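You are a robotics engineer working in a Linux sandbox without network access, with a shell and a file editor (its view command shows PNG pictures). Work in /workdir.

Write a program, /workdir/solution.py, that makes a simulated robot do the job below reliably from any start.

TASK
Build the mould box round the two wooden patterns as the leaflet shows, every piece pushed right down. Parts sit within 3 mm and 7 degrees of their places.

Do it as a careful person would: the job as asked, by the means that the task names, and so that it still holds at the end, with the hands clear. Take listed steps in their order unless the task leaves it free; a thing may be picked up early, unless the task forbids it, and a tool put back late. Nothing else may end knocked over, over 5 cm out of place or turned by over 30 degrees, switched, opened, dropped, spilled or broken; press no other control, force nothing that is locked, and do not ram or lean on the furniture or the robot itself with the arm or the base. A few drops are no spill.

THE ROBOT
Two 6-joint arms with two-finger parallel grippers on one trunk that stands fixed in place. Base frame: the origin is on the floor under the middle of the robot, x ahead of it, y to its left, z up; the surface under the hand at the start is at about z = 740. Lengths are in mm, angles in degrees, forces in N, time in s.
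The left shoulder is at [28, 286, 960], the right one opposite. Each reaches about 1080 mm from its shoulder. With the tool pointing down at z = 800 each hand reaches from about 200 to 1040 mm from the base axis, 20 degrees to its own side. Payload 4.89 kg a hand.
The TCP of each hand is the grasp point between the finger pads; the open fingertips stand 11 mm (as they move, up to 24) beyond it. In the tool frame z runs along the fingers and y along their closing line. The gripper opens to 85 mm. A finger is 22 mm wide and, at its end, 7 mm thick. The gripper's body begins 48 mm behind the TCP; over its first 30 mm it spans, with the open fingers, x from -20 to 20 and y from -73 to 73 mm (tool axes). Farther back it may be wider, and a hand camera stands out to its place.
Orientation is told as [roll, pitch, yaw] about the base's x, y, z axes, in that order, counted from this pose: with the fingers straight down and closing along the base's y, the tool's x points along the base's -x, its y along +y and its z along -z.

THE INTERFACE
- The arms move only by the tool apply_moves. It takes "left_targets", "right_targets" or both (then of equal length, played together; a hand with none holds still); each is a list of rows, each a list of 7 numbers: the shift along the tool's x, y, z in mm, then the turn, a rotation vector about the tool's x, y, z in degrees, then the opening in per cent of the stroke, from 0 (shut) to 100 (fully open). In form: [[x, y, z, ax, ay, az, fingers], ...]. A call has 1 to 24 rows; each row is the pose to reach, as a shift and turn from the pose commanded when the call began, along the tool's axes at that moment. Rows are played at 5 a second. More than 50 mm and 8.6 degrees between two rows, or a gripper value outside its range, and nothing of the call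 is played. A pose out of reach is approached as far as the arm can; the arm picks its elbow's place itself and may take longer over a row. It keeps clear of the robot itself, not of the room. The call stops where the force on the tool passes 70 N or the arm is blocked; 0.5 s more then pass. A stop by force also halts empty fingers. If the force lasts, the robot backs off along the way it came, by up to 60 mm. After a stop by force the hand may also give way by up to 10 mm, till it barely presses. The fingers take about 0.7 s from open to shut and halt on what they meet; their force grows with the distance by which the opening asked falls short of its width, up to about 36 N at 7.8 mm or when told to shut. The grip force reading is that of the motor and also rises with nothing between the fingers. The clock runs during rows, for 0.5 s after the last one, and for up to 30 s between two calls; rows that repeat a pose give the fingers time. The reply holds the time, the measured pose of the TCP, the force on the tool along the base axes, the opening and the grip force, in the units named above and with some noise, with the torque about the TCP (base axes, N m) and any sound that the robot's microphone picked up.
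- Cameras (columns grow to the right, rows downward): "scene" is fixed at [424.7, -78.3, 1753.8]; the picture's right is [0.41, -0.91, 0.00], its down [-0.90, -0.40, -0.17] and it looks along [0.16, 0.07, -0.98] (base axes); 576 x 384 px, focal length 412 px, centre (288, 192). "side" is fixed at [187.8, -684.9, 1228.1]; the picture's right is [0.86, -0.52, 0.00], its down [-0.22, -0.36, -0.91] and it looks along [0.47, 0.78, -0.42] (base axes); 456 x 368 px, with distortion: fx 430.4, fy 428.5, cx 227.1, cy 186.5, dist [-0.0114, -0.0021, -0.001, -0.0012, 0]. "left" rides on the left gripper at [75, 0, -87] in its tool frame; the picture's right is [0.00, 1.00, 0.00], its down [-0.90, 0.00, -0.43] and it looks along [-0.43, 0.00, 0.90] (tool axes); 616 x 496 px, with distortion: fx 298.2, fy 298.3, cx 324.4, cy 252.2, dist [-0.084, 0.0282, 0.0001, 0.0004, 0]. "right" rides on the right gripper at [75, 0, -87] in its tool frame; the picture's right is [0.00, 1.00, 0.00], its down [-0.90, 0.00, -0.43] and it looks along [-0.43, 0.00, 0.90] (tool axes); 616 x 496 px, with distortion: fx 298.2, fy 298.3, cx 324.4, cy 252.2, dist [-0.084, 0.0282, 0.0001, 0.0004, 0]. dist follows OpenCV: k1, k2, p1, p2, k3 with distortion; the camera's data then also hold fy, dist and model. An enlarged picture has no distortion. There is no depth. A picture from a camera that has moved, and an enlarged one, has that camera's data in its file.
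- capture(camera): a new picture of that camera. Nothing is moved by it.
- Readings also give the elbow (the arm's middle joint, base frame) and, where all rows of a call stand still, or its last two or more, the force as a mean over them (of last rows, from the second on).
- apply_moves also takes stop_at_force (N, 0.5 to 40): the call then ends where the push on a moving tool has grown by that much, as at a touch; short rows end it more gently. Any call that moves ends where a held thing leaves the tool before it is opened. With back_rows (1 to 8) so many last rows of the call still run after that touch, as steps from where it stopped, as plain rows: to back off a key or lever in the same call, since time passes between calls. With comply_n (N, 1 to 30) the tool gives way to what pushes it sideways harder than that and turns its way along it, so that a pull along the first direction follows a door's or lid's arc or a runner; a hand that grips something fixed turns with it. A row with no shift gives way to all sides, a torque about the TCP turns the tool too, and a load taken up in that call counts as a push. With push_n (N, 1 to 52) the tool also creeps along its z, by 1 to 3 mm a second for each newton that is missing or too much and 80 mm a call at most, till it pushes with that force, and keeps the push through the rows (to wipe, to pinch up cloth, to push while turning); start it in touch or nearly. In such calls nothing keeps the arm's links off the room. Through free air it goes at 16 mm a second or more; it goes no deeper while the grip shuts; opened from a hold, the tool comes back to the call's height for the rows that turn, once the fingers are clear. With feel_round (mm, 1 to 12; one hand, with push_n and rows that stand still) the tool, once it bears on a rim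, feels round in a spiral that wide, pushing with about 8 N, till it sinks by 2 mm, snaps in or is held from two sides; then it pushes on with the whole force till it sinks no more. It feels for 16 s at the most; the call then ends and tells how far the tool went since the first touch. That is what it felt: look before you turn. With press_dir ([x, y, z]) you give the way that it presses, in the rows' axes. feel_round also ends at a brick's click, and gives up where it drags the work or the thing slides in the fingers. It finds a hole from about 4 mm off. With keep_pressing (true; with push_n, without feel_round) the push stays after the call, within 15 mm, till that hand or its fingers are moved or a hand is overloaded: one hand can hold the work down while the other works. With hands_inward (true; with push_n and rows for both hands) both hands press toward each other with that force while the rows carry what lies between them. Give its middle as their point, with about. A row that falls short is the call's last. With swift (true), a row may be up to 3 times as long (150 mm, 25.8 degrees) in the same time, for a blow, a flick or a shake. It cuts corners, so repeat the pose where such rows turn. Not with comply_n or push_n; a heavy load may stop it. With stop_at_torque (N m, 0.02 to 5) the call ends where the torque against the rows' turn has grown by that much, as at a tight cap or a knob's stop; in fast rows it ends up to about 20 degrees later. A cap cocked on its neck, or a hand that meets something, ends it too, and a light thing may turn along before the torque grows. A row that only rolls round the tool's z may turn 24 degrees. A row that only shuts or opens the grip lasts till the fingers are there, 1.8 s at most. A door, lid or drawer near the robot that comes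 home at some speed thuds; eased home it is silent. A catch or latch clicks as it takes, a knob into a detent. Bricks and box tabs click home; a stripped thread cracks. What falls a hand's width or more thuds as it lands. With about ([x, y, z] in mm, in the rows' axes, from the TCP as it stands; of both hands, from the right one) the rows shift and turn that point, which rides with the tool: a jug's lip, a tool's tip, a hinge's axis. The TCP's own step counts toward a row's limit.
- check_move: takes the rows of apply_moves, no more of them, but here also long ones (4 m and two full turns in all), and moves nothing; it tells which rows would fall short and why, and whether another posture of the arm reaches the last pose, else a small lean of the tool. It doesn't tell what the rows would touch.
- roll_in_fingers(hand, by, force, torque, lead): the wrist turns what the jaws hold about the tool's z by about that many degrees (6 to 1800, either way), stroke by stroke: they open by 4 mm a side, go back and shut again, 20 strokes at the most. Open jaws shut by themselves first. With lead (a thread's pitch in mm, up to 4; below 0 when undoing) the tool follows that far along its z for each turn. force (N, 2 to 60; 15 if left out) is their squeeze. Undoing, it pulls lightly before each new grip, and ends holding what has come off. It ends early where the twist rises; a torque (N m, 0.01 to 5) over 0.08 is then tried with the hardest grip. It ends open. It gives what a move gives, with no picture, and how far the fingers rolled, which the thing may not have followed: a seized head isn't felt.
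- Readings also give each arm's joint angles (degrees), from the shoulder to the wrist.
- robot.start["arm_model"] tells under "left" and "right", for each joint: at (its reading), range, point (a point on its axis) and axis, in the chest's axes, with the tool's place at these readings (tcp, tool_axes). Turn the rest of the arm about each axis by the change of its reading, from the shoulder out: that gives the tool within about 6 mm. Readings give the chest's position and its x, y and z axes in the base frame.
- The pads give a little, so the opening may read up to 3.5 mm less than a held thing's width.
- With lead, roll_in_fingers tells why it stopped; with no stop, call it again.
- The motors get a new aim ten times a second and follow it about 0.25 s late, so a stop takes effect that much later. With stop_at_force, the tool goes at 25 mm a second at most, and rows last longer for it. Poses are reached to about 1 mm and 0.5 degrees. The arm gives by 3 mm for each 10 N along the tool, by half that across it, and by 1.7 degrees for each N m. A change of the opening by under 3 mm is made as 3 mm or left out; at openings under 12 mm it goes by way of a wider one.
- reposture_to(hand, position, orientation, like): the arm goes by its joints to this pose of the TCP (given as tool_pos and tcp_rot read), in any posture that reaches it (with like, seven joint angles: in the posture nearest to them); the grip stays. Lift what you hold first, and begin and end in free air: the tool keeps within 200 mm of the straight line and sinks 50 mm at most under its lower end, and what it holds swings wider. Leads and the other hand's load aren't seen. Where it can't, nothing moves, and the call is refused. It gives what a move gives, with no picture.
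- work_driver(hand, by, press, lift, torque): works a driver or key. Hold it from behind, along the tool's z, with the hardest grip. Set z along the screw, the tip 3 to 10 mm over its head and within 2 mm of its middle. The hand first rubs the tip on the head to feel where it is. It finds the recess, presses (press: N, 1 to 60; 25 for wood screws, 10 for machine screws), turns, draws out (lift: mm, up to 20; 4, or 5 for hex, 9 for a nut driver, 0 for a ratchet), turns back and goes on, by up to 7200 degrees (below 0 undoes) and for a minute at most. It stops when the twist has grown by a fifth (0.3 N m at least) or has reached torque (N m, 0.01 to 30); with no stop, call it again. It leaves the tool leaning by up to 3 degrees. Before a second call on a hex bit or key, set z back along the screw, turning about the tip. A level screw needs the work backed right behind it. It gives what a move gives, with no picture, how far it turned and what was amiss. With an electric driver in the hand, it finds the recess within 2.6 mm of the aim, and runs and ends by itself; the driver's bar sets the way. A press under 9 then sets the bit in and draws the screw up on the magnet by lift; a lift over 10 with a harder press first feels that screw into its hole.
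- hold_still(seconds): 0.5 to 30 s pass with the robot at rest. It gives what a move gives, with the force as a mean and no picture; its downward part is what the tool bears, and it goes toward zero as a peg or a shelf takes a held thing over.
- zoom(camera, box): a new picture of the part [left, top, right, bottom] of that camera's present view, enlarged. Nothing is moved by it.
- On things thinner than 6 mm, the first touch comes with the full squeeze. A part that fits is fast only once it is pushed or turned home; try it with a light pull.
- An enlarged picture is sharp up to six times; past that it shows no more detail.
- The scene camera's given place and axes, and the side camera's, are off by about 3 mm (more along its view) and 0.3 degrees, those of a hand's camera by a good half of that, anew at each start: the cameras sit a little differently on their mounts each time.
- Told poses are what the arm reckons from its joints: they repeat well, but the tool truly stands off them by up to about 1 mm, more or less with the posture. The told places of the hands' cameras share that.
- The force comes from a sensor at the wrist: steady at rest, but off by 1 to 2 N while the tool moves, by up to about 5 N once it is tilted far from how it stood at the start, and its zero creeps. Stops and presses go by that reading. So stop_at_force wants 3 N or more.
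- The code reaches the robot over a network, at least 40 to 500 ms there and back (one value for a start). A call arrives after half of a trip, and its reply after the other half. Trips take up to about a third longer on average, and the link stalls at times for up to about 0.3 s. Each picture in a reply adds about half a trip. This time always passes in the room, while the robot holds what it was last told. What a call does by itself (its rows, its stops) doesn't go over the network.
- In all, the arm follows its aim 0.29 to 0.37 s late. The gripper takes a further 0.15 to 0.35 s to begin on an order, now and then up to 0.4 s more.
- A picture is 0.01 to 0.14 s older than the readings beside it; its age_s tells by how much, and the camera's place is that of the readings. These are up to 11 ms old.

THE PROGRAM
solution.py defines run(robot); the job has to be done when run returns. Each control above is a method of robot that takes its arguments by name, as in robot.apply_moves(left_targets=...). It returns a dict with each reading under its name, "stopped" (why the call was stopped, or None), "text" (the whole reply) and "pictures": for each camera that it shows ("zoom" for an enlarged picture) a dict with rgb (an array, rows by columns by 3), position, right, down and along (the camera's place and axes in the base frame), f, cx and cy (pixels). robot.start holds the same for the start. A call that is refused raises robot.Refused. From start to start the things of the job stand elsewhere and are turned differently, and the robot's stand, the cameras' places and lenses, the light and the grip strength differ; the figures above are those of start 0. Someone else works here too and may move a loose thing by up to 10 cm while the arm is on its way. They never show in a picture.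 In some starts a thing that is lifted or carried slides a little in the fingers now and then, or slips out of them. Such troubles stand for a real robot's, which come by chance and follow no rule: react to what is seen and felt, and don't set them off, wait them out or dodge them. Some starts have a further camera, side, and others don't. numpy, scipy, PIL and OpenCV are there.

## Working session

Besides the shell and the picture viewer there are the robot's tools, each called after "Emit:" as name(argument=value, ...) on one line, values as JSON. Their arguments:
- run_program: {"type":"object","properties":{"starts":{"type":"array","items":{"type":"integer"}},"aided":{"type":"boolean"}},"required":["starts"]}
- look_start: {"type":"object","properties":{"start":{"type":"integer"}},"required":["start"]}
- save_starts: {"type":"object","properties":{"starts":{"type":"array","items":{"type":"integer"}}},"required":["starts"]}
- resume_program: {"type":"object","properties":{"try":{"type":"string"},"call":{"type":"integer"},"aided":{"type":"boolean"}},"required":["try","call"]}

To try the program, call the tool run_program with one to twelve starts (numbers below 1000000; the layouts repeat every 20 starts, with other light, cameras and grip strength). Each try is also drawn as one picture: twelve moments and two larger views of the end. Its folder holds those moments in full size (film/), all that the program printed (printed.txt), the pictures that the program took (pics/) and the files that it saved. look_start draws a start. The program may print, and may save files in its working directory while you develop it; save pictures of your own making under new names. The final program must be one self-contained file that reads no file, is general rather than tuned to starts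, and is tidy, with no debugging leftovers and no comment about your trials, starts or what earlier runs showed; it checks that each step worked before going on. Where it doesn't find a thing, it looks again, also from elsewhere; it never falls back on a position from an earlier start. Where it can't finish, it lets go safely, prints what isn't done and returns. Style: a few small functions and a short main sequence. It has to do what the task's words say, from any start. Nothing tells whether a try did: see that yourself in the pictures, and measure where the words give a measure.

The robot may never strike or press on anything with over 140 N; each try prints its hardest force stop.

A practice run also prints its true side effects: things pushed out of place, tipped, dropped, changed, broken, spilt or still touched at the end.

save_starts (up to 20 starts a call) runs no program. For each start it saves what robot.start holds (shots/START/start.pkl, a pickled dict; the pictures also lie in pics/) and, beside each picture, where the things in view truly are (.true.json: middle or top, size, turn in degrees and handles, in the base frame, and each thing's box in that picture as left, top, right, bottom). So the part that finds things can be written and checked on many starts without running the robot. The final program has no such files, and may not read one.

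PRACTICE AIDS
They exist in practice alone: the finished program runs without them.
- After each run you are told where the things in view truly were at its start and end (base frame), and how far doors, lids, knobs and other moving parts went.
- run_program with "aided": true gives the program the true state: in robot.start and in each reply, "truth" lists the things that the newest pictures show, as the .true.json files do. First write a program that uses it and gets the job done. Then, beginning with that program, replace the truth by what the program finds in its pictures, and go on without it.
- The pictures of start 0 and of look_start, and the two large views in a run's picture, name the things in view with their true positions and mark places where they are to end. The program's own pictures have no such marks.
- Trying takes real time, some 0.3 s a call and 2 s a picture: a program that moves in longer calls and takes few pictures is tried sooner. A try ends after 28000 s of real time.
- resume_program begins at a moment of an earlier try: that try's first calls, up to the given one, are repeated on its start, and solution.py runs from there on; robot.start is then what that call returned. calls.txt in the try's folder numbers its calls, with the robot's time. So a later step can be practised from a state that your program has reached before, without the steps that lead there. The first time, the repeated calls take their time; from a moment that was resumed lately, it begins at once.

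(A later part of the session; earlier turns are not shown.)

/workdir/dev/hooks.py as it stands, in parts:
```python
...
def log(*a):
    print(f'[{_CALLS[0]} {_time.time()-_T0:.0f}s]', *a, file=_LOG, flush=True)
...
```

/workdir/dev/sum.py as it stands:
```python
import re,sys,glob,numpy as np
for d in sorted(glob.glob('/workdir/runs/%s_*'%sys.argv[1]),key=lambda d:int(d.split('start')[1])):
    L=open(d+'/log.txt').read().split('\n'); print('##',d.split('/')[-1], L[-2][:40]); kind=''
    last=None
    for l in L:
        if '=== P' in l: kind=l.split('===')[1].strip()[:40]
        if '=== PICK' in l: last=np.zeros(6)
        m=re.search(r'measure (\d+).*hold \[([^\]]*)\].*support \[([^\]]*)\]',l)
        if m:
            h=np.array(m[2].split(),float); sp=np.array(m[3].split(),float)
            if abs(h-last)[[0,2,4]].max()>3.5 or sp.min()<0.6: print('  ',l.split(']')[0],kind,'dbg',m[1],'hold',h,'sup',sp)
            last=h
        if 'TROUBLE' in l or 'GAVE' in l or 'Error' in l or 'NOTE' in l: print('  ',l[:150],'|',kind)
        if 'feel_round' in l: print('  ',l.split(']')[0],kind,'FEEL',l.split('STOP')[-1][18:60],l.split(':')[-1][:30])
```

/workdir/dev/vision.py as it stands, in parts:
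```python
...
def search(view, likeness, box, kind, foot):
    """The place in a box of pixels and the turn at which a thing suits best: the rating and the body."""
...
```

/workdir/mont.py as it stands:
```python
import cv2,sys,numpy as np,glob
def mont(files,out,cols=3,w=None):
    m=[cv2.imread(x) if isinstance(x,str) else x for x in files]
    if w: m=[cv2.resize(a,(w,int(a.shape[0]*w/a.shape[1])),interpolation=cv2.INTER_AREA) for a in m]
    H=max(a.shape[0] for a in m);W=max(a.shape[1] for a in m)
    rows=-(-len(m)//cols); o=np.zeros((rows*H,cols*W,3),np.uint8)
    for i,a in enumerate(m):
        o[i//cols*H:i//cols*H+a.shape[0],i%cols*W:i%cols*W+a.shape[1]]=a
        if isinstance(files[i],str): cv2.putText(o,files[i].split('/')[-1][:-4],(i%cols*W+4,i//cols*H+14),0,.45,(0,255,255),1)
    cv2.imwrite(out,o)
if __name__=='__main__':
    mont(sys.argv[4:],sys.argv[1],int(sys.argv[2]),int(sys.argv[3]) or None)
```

```bash
cd /workdir; python3 dev/sum.py 019 | grep -v "FEEL ): it sank" | cut -c1-170;  python3 dev/sum.py 019 | grep FEEL | awk '{print $4,$5}' | sort | uniq -c; for s in 9 16; do echo; sed -n '/PICK bar/,$p' runs/019_start$s/log.txt | grep -v " [lr] 1[0-9]  \[4[45]" | cut -c1-190 | sed -n 2,36p; done
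```

```text
## 019_start2 [369 568s] end
   [271 406s PLACE lock left [-60.  33.  84.] dbg 56 hold [ 1.99  0.28 -0.34 -0.02 -0.1   0.06] sup [0.94 0.56 0.91 1.  ]
## 019_start4 [373 606s] end
   [98 121s PLACE long wall left [ 0. 33. 18.] FEEL : it sank and bears again, or is held from  [1.4, -2.9, -4.5]}
## 019_start7 [362 613s] end
   [293 493s PLACE lock right [-60. -33.  84.] dbg 60 hold [-0.97  0.01 -0.42  0.01  1.43 -0.15] sup [0.59 1.   0.74 1.  ]
   [351 586s PLACE lock right [ 60. -33.  84.] dbg 69 hold [-1.35 -0.02  0.06  0.1   2.15 -0.12] sup [0.59 1.   0.83 1.  ]
## 019_start8 [369 668s] end
   [269 481s PLACE lock right [-60.  33.  84.] dbg 50 hold [ 1.35 -0.08 -0.37 -0.07 -1.68  0.29] sup [0.97 1.   0.78 1.  ]
## 019_start9 [266 435s] end
   [75 102s] TROUBLE in pick the left hand was stopped on its way | PICK long wall
   [243 409s] TROUBLE in pick the left hand was stopped on its way | PICK bar
   [253 421s] TROUBLE in pick the left hand was stopped on its way | PICK bar
   [264 434s] TROUBLE in pick the left hand was stopped on its way | PICK bar
   [266 435s] GAVE UP the bar was not placed | PICK bar
## 019_start10 [366 614s] end
   [241 418s PLACE bar left [ 0.  0. 86.] FEEL : it sank and bears again, or is held from  [1.1, -0.5, -2.7]}
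## 019_start11 [367 627s] end
   [88 123s PLACE long wall left [ 0. 33. 18.] FEEL : it sank and bears again, or is held from  [0.0, -1.2, -5.3]}
## 019_start12 [369 644s] end
## 019_start13 [383 586s] end
   [230 352s] TROUBLE in pick the bar is no longer there | PICK bar
## 019_start14 [369 617s] end
   [22 22s PLACE bottle left [-30.   0.  26.] dbg 5 hold [-1.15 -0.19  0.75 -0.47 -0.59 -0.  ] sup [0.54 0.93 0.88 0.44]
   [26 28s PLACE bottle left [-30.   0.  26.] dbg 6 hold [ 4.55 -0.19  1.82  0.32  0.09  0.01] sup [0.42 0.53 0.93 1.  ]
   [29 34s PLACE bottle left [-30.   0.  26.] FEEL : it sank and bears again, or is held from  [-1.4, -1.7, -12.7]}
   [53 61s PLACE skittle left [30.  0. 26.] dbg 11 hold [ 1.29 -0.   -2.41  0.09  1.12 -0.01] sup [0.53 0.86 0.84 0.36]
   [57 66s PLACE skittle left [30.  0. 26.] dbg 12 hold [ 4.75 -0.26  5.08  0.05 -2.84  0.01] sup [0.53 0.59 0.89 0.8 ]
   [60 79s PLACE skittle left [30.  0. 26.] FEEL : it sank and bears again, or is held from  [-5.2, -1.9, -11.8]}
   [62 102s PLACE skittle left [30.  0. 26.] FEEL {'push_n': 25, 'feel_round': 3, 'press_dir  [-1.3, 0.4, -1.8]}
   [87 132s PLACE long wall left [ 0. 33. 18.] dbg 18 hold [ 1.16  0.29  3.71 -0.02  0.45  0.1 ] sup [0.98 0.94 0.88 0.99]
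   [332 555s PLACE lock right [60. 33. 84.] dbg 67 hold [ 0.4   0.02 -0.68 -0.09  1.51 -0.02] sup [0.56 0.98 1.   1.  ]
## 019_start15 [373 633s] end
   [86 106s PLACE long wall left [ 0. 33. 18.] dbg 20 hold [-0.24  0.37 -7.84 -0.2  -0.1   0.19] sup [0.95 0.97 0.93 0.94]
   [89 123s PLACE long wall left [ 0. 33. 18.] FEEL : it sank and bears again, or is held from  [-0.4, -2.0, -5.6]}
   [147 199s PLACE cross wall right [ 0.  0. 26.] dbg 32 hold [-0.12 -0.23 -3.97 -0.05  0.2  -0.08] sup [0.98 1.   0.71 0.96]
   [365 608s PLACE lock right [ 60. -33.  84.] dbg 70 hold [ 0.31 -0.3   1.   -0.1   1.05 -0.07] sup [0.85 0.83 0.52 0.98]
## 019_start16 [251 412s] end
   [85 103s PLACE long wall left [ 0. 33. 18.] dbg 17 hold [-1.71  0.21 -7.54  0.07  0.24  0.18] sup [0.88 0.92 0.95 0.99]
   [110 143s PLACE long wall left [  0. -33.  18.] dbg 21 hold [ -0.25   0.29 -20.07  -0.06   0.16   0.29] sup [0.85 0.94 0.85 0.97]
   [229 389s] TROUBLE in pick the right hand was stopped on its way | PICK bar
   [239 400s] TROUBLE in pick the bar is no longer there | PICK bar
   [249 411s] TROUBLE in pick the bar is no longer there | PICK bar
   [251 412s] GAVE UP the bar was not placed | PICK bar
      1 bar left
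      1 bottle left
     29 cross wall
      1 lock right
      3 long wall
      2 skittle left

[231 394s]     r 2  [450.8, -599.9, 1050.2] [-0.2, -0.2, -0.1] F [0.2, -0.2, 0.1] T [0.03, 0.04, -0.01] gap 85.1  
[232 395s]   found bar [347.18 102.81 739.71  75.52] support 1.00 51
[234 397s]     l 15  [327.2, 103.1, 949.2] [0.1, -0.1, -0.1] F [-0.6, 0.6, 0.4] T [-0.1, -0.05, 0.01] gap 85.1  
[235 398s]   found bar [351.23 105.3  738.94  75.89] support 0.98 52
[235 398s]   found lock [389.93 -73.33 739.97  42.69] support 0.88 
[237 401s]     l 21  [351.3, 105.6, 814.5] [-0.1, -0.1, -104.0] F [-1.0, 0.5, 0.9] T [-0.04, -0.11, 0.01] gap 31.7  
[239 403s]     l 2  [351.9, 106.0, 789.8] [0.1, 0.2, -104.0] F [0.0, 0.0, 0.5] T [0.0, 0.04, 0.02] gap 31.7  
[240 403s]     l 2 {'stop_at_force': 6} [351.9, 106.0, 774.5] [0.1, 0.2, -104.0] F [0.0, 0.1, 0.5] T [0.0, 0.03, 0.03] gap 31.7  
[241 405s]     l 2  [351.8, 106.0, 774.5] [0.1, 0.2, -104.0] F [-0.6, 0.1, 1.6] T [0.12, 0.0, 0.04] gap 16.1  
[242 407s]     l 2 {'stop_at_force': 25} [351.8, 105.9, 794.4] [0.1, 0.2, -104.0] F [-0.4, 0.7, -1.0] T [-0.11, -0.06, -0.01] gap 16.1  
[243 409s]     l 5  [352.3, 106.6, 949.6] [0.2, 0.2, -104.0] F [-0.3, 0.6, 0.0] T [-0.06, -0.01, -0.01] gap 0.0 STOP row 5 (left hand): the held thing left the tool {'heard': 'thud'}
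[243 409s] TROUBLE in pick the left hand was stopped on its way
[244 410s]     l 2  [352.3, 106.6, 949.9] [0.1, 0.2, -104.0] F [0.1, 0.1, 0.0] T [-0.01, 0.03, -0.01] gap 0.0  {'heard': 'thud, thud'}
[245 411s]     r 2  [450.9, -599.8, 1050.2] [-0.2, -0.2, -0.1] F [0.0, -0.2, -0.3] T [0.03, 0.01, 0.0] gap 85.1  
[245 411s] === PICK bar
[249 416s]     l 10  [429.1, 299.8, 1119.8] [0.0, -0.1, 0.0] F [-0.6, 0.5, 0.8] T [-0.08, -0.07, 0.0] gap 84.7  
[250 417s]   found bar [955.89 503.38 740.27  90.1 ] support 0.55 53
[250 417s]   found bar [239.35 350.05 740.67  96.14] support 0.50 54
[253 421s]     l 15  [903.1, 510.2, 959.8] [0.2, -0.2, 0.2] F [-1.2, -0.1, 1.2] T [0.03, -0.09, 0.01] gap 84.7 STOP row 14 (left hand): the force on the tool passed its limit at 225 N (the r
[253 421s] TROUBLE in pick the left hand was stopped on its way
[254 422s]     l 2  [903.7, 510.1, 959.0] [0.2, -0.1, 0.3] F [-5.4, -0.1, 0.6] T [0.02, -0.51, 0.04] gap 84.7  {'stops so far': '1, the hardest at 225 N'}
[255 423s]     r 2  [450.6, -599.8, 1050.2] [-0.2, -0.2, -0.1] F [0.0, -0.5, -0.2] T [0.07, 0.0, -0.02] gap 85.1  {'stops so far': '1, the hardest at 225 N'}
[255 423s] === PICK bar
[257 425s]     l 2  [449.5, 600.3, 1050.0] [0.0, 0.1, 0.2] F [-0.4, 0.3, -0.1] T [-0.01, -0.02, 0.03] gap 84.7  {'stops so far': '1, the hardest at 225 N'}
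[260 428s]     l 10  [430.1, 300.0, 1119.9] [0.0, 0.1, 0.2] F [-0.4, 0.2, 0.1] T [-0.02, -0.04, 0.02] gap 84.7  {'stops so far': '1, the hardest at 225 N'}
[261 430s]   found bar [953.89 509.15 739.97  90.06] support 0.62 55
[261 430s]   found bar [243.87 349.28 739.96  96.13] support 0.45 56
[264 434s]     l 15  [903.0, 512.9, 958.5] [0.4, -0.2, 0.1] F [-0.4, 0.7, 0.6] T [-0.08, -0.03, 0.01] gap 84.7 STOP row 15 (left hand): the force on the tool passed its limit at 201 N (the r
[264 434s] TROUBLE in pick the left hand was stopped on its way
[265 435s]     l 2  [903.3, 513.0, 958.5] [0.4, -0.2, 0.1] F [-5.2, -0.2, 1.1] T [-0.01, -0.53, 0.02] gap 84.7  {'stops so far': '2, the hardest at 225 N'}
[266 435s]     r 2  [450.7, -599.8, 1050.4] [-0.2, -0.2, -0.1] F [-0.3, -0.3, -0.6] T [0.05, -0.04, -0.02] gap 85.1  {'stops so far': '2, the hardest at 225 N'}
[266 435s] GAVE UP the bar was not placed
[266 435s] end

[217 377s]     r 20  [450.1, -600.3, 1050.7] [0.0, 0.3, 0.1] F [0.3, 0.4, -0.1] T [-0.05, 0.03, -0.01] gap 85.3  
[218 377s]   found bar [571.02 -46.6  739.38  67.74] support 0.88 40
[220 379s]     r 16  [551.9, -47.4, 951.1] [0.0, 0.1, 0.1] F [0.0, 0.6, 0.2] T [-0.09, -0.02, 0.0] gap 85.3  
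[221 380s]   found bar [571.21 -37.51 737.01  68.46] support 0.99 41
[221 380s]   found lock [554.23  89.94 737.64  57.76] support 1.00 
[221 380s]   found lock [479.39 -68.9  738.19  58.15] support 1.00 
[223 383s]     r 16  [571.6, -37.2, 812.9] [0.2, 0.2, 68.2] F [0.2, 0.2, 0.3] T [-0.01, 0.01, -0.02] gap 32.5  
[225 384s]     r 2  [570.4, -35.6, 789.0] [-0.3, -0.1, 68.7] F [0.3, 0.6, 0.1] T [-0.09, 0.03, 0.0] gap 32.5  
[226 385s]     r 2 {'stop_at_force': 6} [570.5, -35.8, 773.9] [0.2, -0.2, 68.3] F [0.4, 0.3, 0.2] T [-0.05, 0.04, 0.01] gap 32.5  
[227 386s]     r 2  [570.4, -35.8, 773.8] [0.2, -0.2, 68.3] F [0.0, 0.2, 0.3] T [0.01, 0.0, 0.02] gap 15.9  
[228 388s]     r 2 {'stop_at_force': 25} [570.7, -35.6, 793.8] [0.2, -0.2, 68.3] F [0.1, 0.7, -1.2] T [-0.1, 0.01, -0.02] gap 15.9  
[229 389s]     r 5  [570.5, -35.8, 949.7] [0.1, -0.3, 68.3] F [0.4, 0.9, -0.5] T [-0.14, 0.05, 0.0] gap 0.0 STOP row 5 (right hand): the held thing left the tool {'heard': 'thud'}
[229 389s] TROUBLE in pick the right hand was stopped on its way
[230 390s]     l 2  [449.6, 600.0, 1050.2] [0.0, 0.0, 0.1] F [-0.5, -0.5, -0.6] T [0.08, -0.07, 0.01] gap 85.3  
[231 391s]     r 2  [570.5, -35.7, 949.7] [0.2, -0.2, 68.3] F [0.2, 0.6, -0.4] T [-0.09, 0.01, 0.0] gap 0.0  
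[231 391s] === PICK bar
[233 394s]   found bar [587.97 -53.54 739.66  64.42] support 0.94 42
[235 396s]     r 16  [567.8, -53.0, 950.2] [-0.1, -0.1, -0.1] F [-0.3, -0.2, -0.1] T [0.03, -0.05, 0.0] gap 84.7  
[236 397s]   found bar [592.41 -45.54 736.77  64.92] support 0.67 43
[236 397s]   found lock [479.18 -69.   737.75  58.78] support 0.98 
[236 397s]   found lock [554.12  89.84 738.07  58.13] support 0.96 
[238 399s]     r 16  [592.2, -45.9, 812.7] [0.0, 0.0, 65.0] F [-0.1, 0.1, -0.2] T [-0.01, -0.04, 0.0] gap 31.6  
[239 400s] TROUBLE in pick the bar is no longer there
[240 401s]     l 2  [449.6, 599.9, 1050.2] [0.0, 0.0, 0.1] F [-0.7, 0.2, -0.9] T [-0.01, -0.1, 0.03] gap 85.3  
[241 402s]     r 5  [591.9, -45.9, 950.7] [0.0, 0.0, 65.0] F [0.2, 0.1, -0.6] T [-0.02, 0.01, -0.01] gap 31.9  
[241 402s] === PICK bar
[243 404s]   found bar [587.96 -53.54 739.7   64.4 ] support 0.95 44
[245 406s]     r 16  [567.7, -53.7, 949.7] [0.0, 0.1, 0.1] F [-0.2, 0.7, 0.1] T [-0.1, -0.04, -0.02] gap 85.3  
[246 407s]   found bar [592.55 -45.71 736.98  64.93] support 0.66 45
[246 407s]   found lock [554.3   89.78 738.22  57.98] support 0.96 
[246 408s]   found lock [479.43 -69.05 738.13  58.36] support 0.96 
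[248 410s]     r 16  [592.1, -45.2, 813.1] [0.2, 0.1, 64.8] F [0.0, 0.9, -0.2] T [-0.11, 0.0, 0.0] gap 31.6  
[249 411s] TROUBLE in pick the bar is no longer there
[250 412s]     l 2  [449.7, 599.9, 1050.2] [0.0, 0.0, 0.1] F [-0.3, 0.1, -0.9] T [-0.02, -0.04, 0.03] gap 85.3  
[251 412s]     r 5  [592.6, -45.4, 950.4] [0.1, 0.1, 64.8] F [0.0, 0.7, -0.4] T [-0.1, -0.03, -0.01] gap 31.6  
```

```bash
cd /workdir; grep -B4 -A16 "^\[75 .*TROUBLE" runs/019_start9/log.txt | cut -c1-170; sed -n '72,77p;240,244p' runs/019_start9/calls.txt; sed -n '226,230p' runs/019_start16/calls.txt; sed -n '311,315p' runs/017_start6/calls.txt; cd runs; python3 ../mont.py /tmp/m.png 2 0 019_start9/dbg_053* 019_start16/dbg_043* 019_start14/dbg_005* 
```

```text
[72 96s]     l 2 {'stop_at_force': 6} [534.3, 291.7, 822.4] [-0.1, 0.2, -69.7] F [-0.2, 0.0, 0.5] T [0.01, -0.03, -0.01] gap 22.4  
[73 98s]     l 2  [534.2, 291.7, 822.3] [-0.1, -0.2, -69.3] F [0.2, 0.4, 0.3] T [-0.05, -0.05, 0.04] gap 5.9  
[74 100s]     l 2 {'stop_at_force': 25} [534.4, 291.7, 842.4] [-0.1, -0.1, -69.3] F [-0.4, -0.4, -1.4] T [0.04, -0.02, -0.02] gap 5.9  
[75 102s]     l 4  [534.3, 291.8, 950.4] [-0.1, -0.1, -69.3] F [-0.4, -0.6, 0.0] T [0.1, -0.04, -0.02] gap 0.0 STOP row 4 (left hand): the held thing left the tool 
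[75 102s] TROUBLE in pick the left hand was stopped on its way
[76 104s]     l 2  [534.1, 291.8, 950.3] [-0.1, -0.1, -69.3] F [-0.4, -0.4, -0.2] T [0.07, -0.03, -0.02] gap 0.0  
[77 105s]     r 2  [450.3, -599.8, 1049.8] [-0.1, -0.2, 0.1] F [0.2, 0.2, -0.2] T [-0.04, 0.05, 0.0] gap 85.1  
[77 105s] === PICK long wall
[78 107s]     l 13  [450.1, 600.1, 1049.9] [-0.1, -0.1, 0.1] F [-0.3, -0.5, -1.0] T [0.07, -0.05, 0.0] gap 85.1  
[79 109s]   found long wall [486.08 270.94 745.68 110.12] support 0.86 19
[79 109s]   found long wall [527.21 298.22 745.21 110.25] support 0.84 20
[79 109s]   found long wall [352.89 106.41 745.8   75.31] support 0.77 21
[81 111s]     l 11  [465.6, 270.7, 949.4] [-0.1, -0.1, 0.1] F [-0.2, -0.4, -0.5] T [0.07, 0.0, 0.0] gap 85.1  
[82 112s]   found long wall [530.98 303.03 745.48 110.5 ] support 0.85 22
[82 112s]   found long wall [490.05 275.18 745.54 110.55] support 0.95 23
[82 113s]   found long wall [373.15 163.   746.2  115.85] support 0.36 24
[84 116s]     l 14  [530.2, 302.8, 877.3] [-0.2, 0.0, -69.3] F [-0.6, -0.5, 0.1] T [0.09, -0.05, 0.0] gap 22.0  
[86 117s]     l 2  [530.5, 303.0, 853.1] [0.1, 0.1, -69.8] F [-0.7, -0.6, 0.4] T [0.08, -0.09, 0.02] gap 22.0  
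[87 118s]     l 2 {'stop_at_force': 6} [530.1, 303.5, 822.0] [0.1, 0.1, -69.8] F [-0.2, -0.1, 0.5] T [0.03, -0.02, 0.01] gap 22.0  
[88 120s]     l 2  [530.1, 303.5, 822.1] [0.1, 0.1, -69.8] F [-0.2, -0.4, 0.8] T [0.08, 0.0, 0.02] gap 5.9  
[89 122s]     l 2 {'stop_at_force': 25} [530.0, 303.4, 842.3] [0.1, 0.1, -69.8] F [-0.2, -0.2, -1.6] T [0.02, -0.03, -0.02] gap 5.9  
72 132.7 s apply_moves
73 134.6 s apply_moves
74 136.7 s apply_moves
75 138.6 s apply_moves
76 140.1 s apply_moves
77 141.5 s apply_moves
240 457.6 s apply_moves
241 459.5 s apply_moves
242 461.6 s apply_moves
243 463.5 s apply_moves
244 464.9 s apply_moves
226 403.3 s apply_moves
227 404.9 s apply_moves
228 406.8 s apply_moves
229 408.4 s apply_moves
230 409.6 s apply_moves
311 495.7 s apply_moves
312 497.3 s apply_moves
313 499.0 s apply_moves
314 499.7 s apply_moves
315 500.9 s apply_moves
```

```bash
cd /workdir/runs; python3 - <<'E'
import cv2,numpy as np,glob
r=lambda p:cv2.imread(glob.glob(p)[0])
cv2.imwrite('/tmp/m.png',np.vstack([np.hstack([r('019_start9/dbg_053*'),r('019_start16/dbg_043*')]),r('019_start14/dbg_005*')]))
E
```

```text
(no output)
```

View /tmp/m.png

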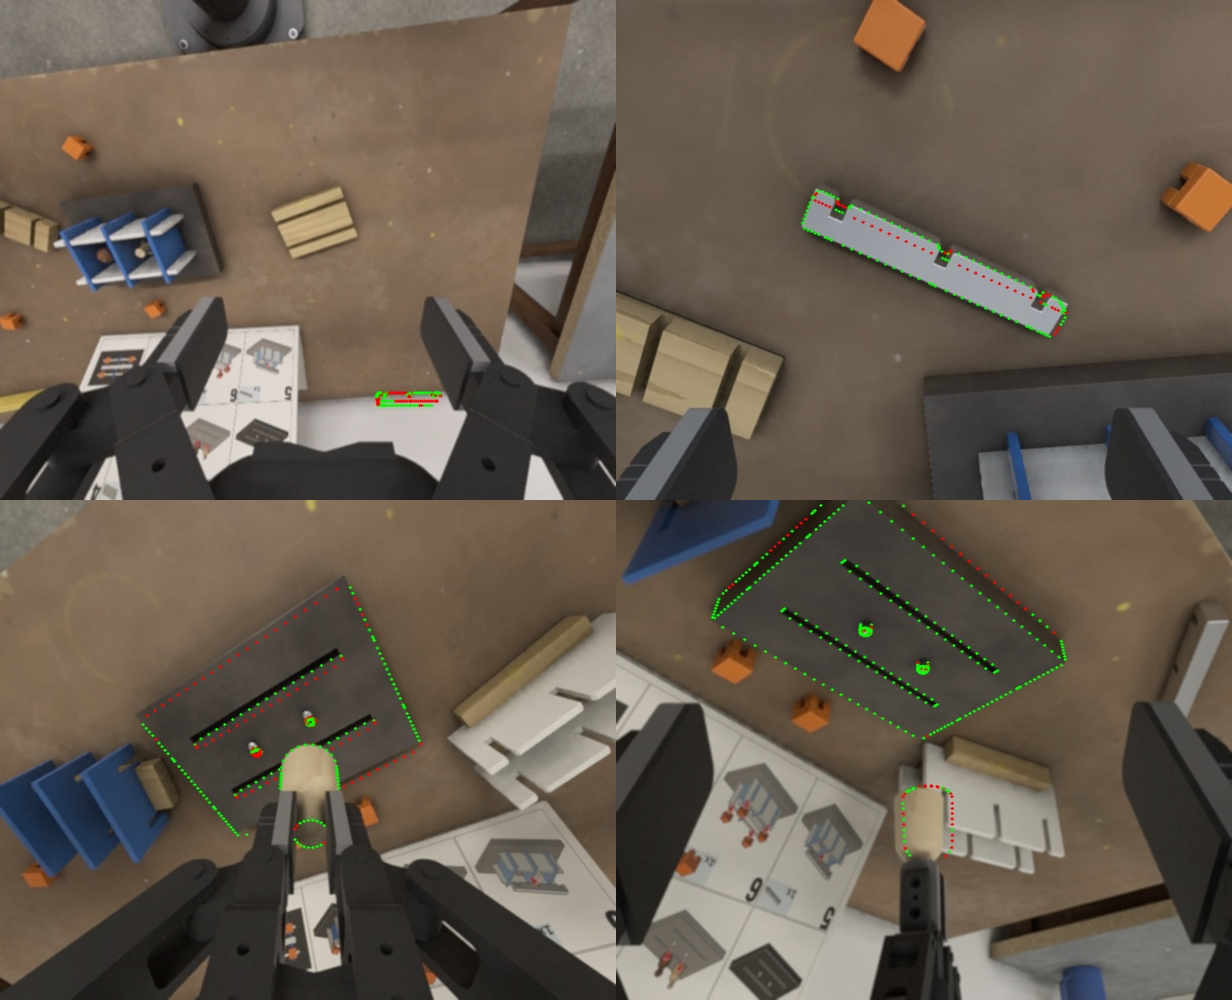

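```bash
cd /workdir; sed -n '/PLACE bar/,/PICK lock/p' runs/017_start1/log.txt | tail -9 | cut -c1-250; echo; grep -h -B2 -A3 "feel_round" runs/019_start{2,12}/log.txt | cut -c1-175 | head -24;  grep -h -B4 -A3 "feel_round" runs/019_start4/log.txt | cut -c1-275 | head -8
```

```text
[227 395s]     r 1 {'stop_at_force': 6} [540.3, 18.5, 873.2] [0.2, -0.4, 5.2] F [-0.5, 0.8, -1.0] T [-0.08, -0.06, 0.01] gap 15.9  
[229 397s]   measure 47 base [ 543.8    18.92  737.8    -0.05    0.06 -174.96] hold [ 3.54 -0.34  0.52 -0.65 -0.07  0.01] part-seat [ 0.37 -0.24 13.95 -0.5  -0.4   0.17] cams [-0.04  0.23  2.14 -0.15 -0.13 -0.08] [ 0.73  1.21 -4.48 -0.07  0.14 -0.09]
[229 397s]   insert home [540.2   18.44 859.28   0.7    0.     5.03]
[230 399s]     r 1  [540.7, 18.0, 871.9] [0.7, 0.1, 5.2] F [-0.2, 0.8, -0.2] T [-0.1, -0.02, -0.01] gap 15.9  
[231 404s]     r 6 {'stop_at_force': 12} [540.3, 18.8, 860.7] [0.7, 0.0, 5.2] F [-0.1, 1.3, 1.1] T [-0.09, -0.06, 0.0] gap 15.9 STOP row 6 (right hand): force 
[232 411s]     r 7 {'stop_at_force': 22} [540.2, 18.8, 860.5] [0.4, -0.2, 5.2] F [-0.2, 0.5, 1.4] T [-0.07, -0.1, -0.02] gap 15.9 STOP row 7 (right hand): force 
[233 414s]     r 2  [540.2, 18.7, 860.5] [0.9, -0.3, 5.2] F [-0.2, 0.2, 0.2] T [-0.03, -0.03, 0.0] gap 22.4  
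[234 416s]     r 2  [540.3, 17.7, 900.0] [0.9, -0.3, 5.1] F [-0.3, 0.6, 0.4] T [-0.07, -0.03, -0.02] gap 22.7  
[234 416s] === PICK lock

[185 240s]     r 1  [489.6, 126.1, 913.8] [-0.2, 0.2, -3.6] F [-0.1, 0.0, -0.3] T [-0.02, -0.01, 0.03] gap 6.1  
[186 247s]     r 24 {'stop_at_force': 12} [490.4, 126.9, 875.2] [0.0, 0.2, -3.5] F [-0.6, 0.4, 0.8] T [-0.07, -0.06, 0.04] gap 6.1 STOP row 16 (right hand): force 
[187 266s]     r 1 {'push_n': 25, 'feel_round': 3, 'press_dir': [-0.00349065141522361, 1.3552527156068805e-20, 0.9999939076577903]} [490.1, 126.7, 841.9] [0.4, 0.0, -3.5] F [0
[188 269s]     r 2 {'stop_at_force': 12} [490.2, 126.7, 841.9] [0.5, -0.1, -3.5] F [0.2, 0.2, 0.7] T [-0.05, -0.12, 0.05] gap 6.1 STOP row 2 (right hand): force 
[189 273s]     r 7 {'stop_at_force': 22} [490.2, 126.7, 841.9] [0.5, -0.1, -3.5] F [1.1, 0.8, -0.2] T [-0.08, -0.02, 0.04] gap 6.1 STOP row 7 (right hand): force 
[190 274s]     r 2  [490.2, 126.7, 841.9] [0.5, -0.1, -3.5] F [0.4, 0.2, -0.1] T [-0.04, 0.04, 0.02] gap 13.0  
--
[150 213s]     r 1  [486.7, 7.9, 915.2] [0.3, 0.2, -4.3] F [0.4, 0.0, 0.3] T [0.0, 0.08, 0.01] gap 6.0  
[151 220s]     r 24 {'stop_at_force': 12} [487.5, 7.9, 878.7] [-0.1, 0.5, -4.4] F [0.8, -0.5, 0.9] T [0.02, 0.11, -0.02] gap 6.0 STOP row 15 (right hand): force 
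[152 254s]     r 1 {'push_n': 25, 'feel_round': 3, 'press_dir': [-0.008726535498373812, 0.0017452619091421206, 0.9999604000354534]} [486.2, 7.5, 843.7] [0.3, 0.5, -4.0] F [2.2
[153 258s]     r 2 {'stop_at_force': 12} [486.2, 7.6, 843.6] [0.2, 0.4, -4.0] F [1.2, -0.1, 0.9] T [0.04, 0.07, -0.03] gap 6.0 STOP row 2 (right hand): force 
[154 262s]     r 7 {'stop_at_force': 22} [486.2, 7.7, 843.6] [0.2, 0.4, -4.0] F [1.0, -0.5, 1.1] T [0.0, 0.06, -0.02] gap 6.0 STOP row 7 (right hand): force 
[155 264s]     r 2  [486.2, 7.7, 843.6] [0.2, 0.4, -4.0] F [0.4, -0.3, 0.4] T [0.05, 0.08, 0.01] gap 12.8  
--
[181 299s]     r 1  [491.9, 67.5, 914.4] [0.2, 0.1, -4.1] F [0.9, -0.4, 0.3] T [0.06, 0.15, 0.01] gap 6.0  
[182 306s]     r 24 {'stop_at_force': 12} [491.9, 67.2, 876.9] [0.1, 0.0, -4.1] F [0.9, 0.1, 0.8] T [0.01, 0.09, 0.01] gap 6.0 STOP row 16 (right hand): force 
[183 324s]     r 1 {'push_n': 25, 'feel_round': 3, 'press_dir': [1.2247804591756467e-16, -0.0017453283658983086, 0.9999984769132877]} [492.1, 67.2, 842.6] [0.4, -0.5, -4.8] F 
[184 326s]     r 2 {'stop_at_force': 12} [492.1, 67.2, 842.6] [0.4, -0.5, -4.8] F [0.9, 0.3, 0.6] T [-0.06, 0.13, 0.02] gap 6.0 STOP row 2 (right hand): force 
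[185 331s]     r 7 {'stop_at_force': 22} [492.1, 67.4, 842.6] [0.4, -0.6, -4.9] F [1.5, 0.4, 0.3] T [-0.03, 0.11, -0.02] gap 6.0 STOP row 7 (right hand): force 
[186 332s]     r 2  [492.1, 67.4, 842.6] [0.4, -0.6, -4.9] F [0.6, -0.5, 0.5] T [0.07, 0.1, 0.01] gap 12.8  
--
[212 364s]     r 1  [484.2, -52.5, 914.8] [0.0, -0.3, -4.4] F [0.9, -0.2, 0.1] T [0.02, 0.14, 0.01] gap 6.0  
[213 371s]     r 24 {'stop_at_force': 12} [483.6, -52.2, 875.7] [0.0, -0.3, -4.4] F [0.3, -0.1, -0.8] T [0.04, 0.06, -0.01] gap 6.0 STOP row 16 (right hand): force 
[214 381s]     r 1 {'push_n': 25, 'feel_round': 3, 'press_dir': [0.005235963831419702, -2.710505431213761e-20, 0.9999862922474269]} [482.7, -52.3, 842.8] [0.2, 0.0, -4.5] F [0
[95 99s]   measure 17 base [ 481.68   98.45  738.18    0.08   -0.02 -166.92] hold [ 0.87  0.22  0.54  0.11 -0.22 -0.09] part-seat [ 0.52  0.48 11.81 -0.21 -0.33  0.13] cams [ 0.38  1.55 -1.35 -0.07 -0.03  0.05] [-0.64 -1.35 -1.28 -0.01 -0.03  0.02] support [1.   0.95 0.9  0.
[95 99s]   insert home [488.6   66.23 832.7   -0.19   0.23  13.17]
[96 100s]     l 1  [488.5, 66.7, 842.2] [0.1, 0.1, 12.8] F [0.1, -0.2, -0.9] T [0.03, 0.03, 0.01] gap 6.1  
[97 103s]     l 5 {'stop_at_force': 12} [487.1, 65.5, 837.2] [-0.1, -0.1, 12.9] F [-3.1, -1.6, -3.0] T [-0.22, 0.1, 0.04] gap 6.1 STOP row 5 (left hand): force 
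[98 121s]     l 1 {'push_n': 25, 'feel_round': 3, 'press_dir': [0.0017453283658984311, 0.0017453257076118663, 0.9999969538288951]} [488.7, 62.8, 832.8] [2.3, 0.3, 12.8] F [0.0, -0.3, -0.1] T [0.05, -0.13, 0.06] gap 6.1 STOP row 1 (left hand): it sank and bears again, or is h
[99 124s]     l 2 {'stop_at_force': 12} [488.8, 62.6, 832.8] [2.3, 0.3, 12.8] F [0.4, -0.1, 0.2] T [0.03, 0.05, 0.03] gap 6.1 STOP row 2 (left hand): force 
[100 127s]     l 7 {'stop_at_force': 22} [488.9, 62.4, 832.8] [2.4, 0.3, 12.8] F [0.4, 0.7, 0.3] T [-0.02, 0.02, 0.05] gap 6.1 STOP row 7 (left hand): force 
[101 128s]     l 2  [488.9, 62.4, 832.8] [2.4, 0.3, 12.8] F [0.2, 0.5, 0.2] T [-0.07, 0.05, 0.0] gap 12.9  
```

```bash
cd /workdir; python3 - <<'E'
import re,glob,numpy as np
for d in sorted(glob.glob('runs/01[579]_*'),key=lambda d:int(d.split('start')[1])):
    out=[];first=False
    for l in open(d+'/log.txt'):
        if '=== PLACE' in l: k=l.split('PLACE ')[1][:2]; hs=[]
        m=re.search(r'measure (\d+).*hold \[([^\]]*)\]',l)
        if m: hs.append(float(m[2].split()[2]))
        if 'insert home' in l: out.append(f'{k}{hs[0]:+.0f}/{hs[-1]:+.0f}')
        if 'left the tool' in l: out.append('OUT')
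    print(d[5:].replace('_start',':'),' '.join(out))
E
```

```text
015:0 bo+1/+1 sk-0/-0 lo+1/+1 lo+1/+1 cr-1/-1 cr+0/-0 cr-0/-0 ba-1/-0 lo-0/-1 lo+0/+1 lo+0/-0 lo-0/-0
017:1 bo+3/-2 sk-1/-1 lo+0/+0 lo-5/-5 cr-1/-0 cr+1/+0 cr-5/-5 ba+1/+1
019:2 bo+2/+1 sk-1/-1 lo-0/-0 lo+1/+1 cr-0/-0 cr+1/+1 cr+0/+0 ba+1/+0 lo-0/-1 lo+1/+1 lo-0/-1 lo-0/-0
017:2 bo+1/+1
017:3 bo-0/-0 sk-1/-1 lo-0/-0 lo+1/+1 cr+1/+1 cr+0/+1 cr+1/+1 ba-1/-0 lo-1/-1 lo+0/-0 lo-0/-0 lo-0/+0
015:3 bo-0/-0 sk-0/-0 lo+1/+0 lo+1/+0 cr+1/+2
017:4 
019:4 bo+1/+1 sk+0/-0 lo-0/+1 lo+1/+0 cr+0/+1 cr+1/+1 cr-0/-1 ba+1/+0 lo+0/-0 lo+1/+1 lo+1/+0 lo-0/-0
017:5 bo-1/-1 sk-0/-0 lo-1/-0 lo+0/+0 cr-1/-0 cr-6/-6 cr+0/+0 ba+1/+0 lo-1/-1 lo+0/+0 lo+1/+1 lo-1/-1
017:6 bo+2/+2 sk-1/-1 lo-4/-5 lo+1/+0 cr-3/-3 cr+0/+0 cr+0/+0 ba+1/+1 lo-1/-1 lo-2/-2 OUT lo-0/-0 lo+0/+1
019:7 bo-1/-1 sk+0/+0 lo+1/+1 lo+1/+0 cr+0/+0 cr+1/+1 cr+0/-0 ba+1/+1 lo+1/+0 lo-0/-0 lo-0/-0 lo+0/+0
019:8 bo+0/+0 sk-1/-1 lo-0/+0 lo-0/+0 cr+1/+1 cr-0/-0 cr+1/+1 ba-1/-0 lo-1/-0 lo+1/+0 lo+0/-0 lo+1/+1
019:9 bo-0/-1 sk+0/+0 OUT lo+1/+0 lo+0/+0 cr-1/-0 cr+1/+0 cr+0/+0 OUT
019:10 bo+1/+1 sk-1/+0 lo+0/-0 lo+1/+1 cr+1/+1 cr+1/+1 cr+0/+0 ba-1/-1 lo+1/+0 lo+1/+1 lo+0/+0 lo-2/-2
019:11 bo+2/+1 sk+1/+0 lo+0/-0 lo+1/+0 cr+0/-0 cr+0/+0 cr-0/-0 ba+1/+1 lo-3/-3 lo-3/-3 lo-1/-1 lo-3/-3
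019:12 bo+1/+1 sk-1/-1 lo+0/+0 lo+1/+1 cr+0/-0 cr+1/+1 cr+1/+1 ba-1/-1 lo+1/+1 lo+1/+1 lo-0/-1 lo+1/+1
019:13 bo+2/+1 sk+0/+0 lo+0/-0 lo+0/-0 cr-0/-0 cr+0/-0 cr+0/+0 ba-0/-0 lo+0/+0 lo-0/+0 lo+1/+1 lo-0/+0
019:14 bo+1/+2 sk-2/+5 lo+4/+3 lo+0/+1 cr+0/+0 cr+1/+1 cr+0/+0 ba-0/-1 lo+1/-0 lo-1/-1 lo-1/-1 lo-1/-0
019:15 bo+2/+2 sk-0/+0 lo+0/-8 lo-0/-0 cr-4/-4 cr-1/-1 cr+0/+0 ba-1/-1 lo-0/-0 lo-0/-1 lo+1/+1 lo+1/+1
019:16 bo+1/+1 sk+0/+0 lo-3/-8 lo-20/-20 cr+0/+0 cr-0/+0 cr+0/+1 OUT
```

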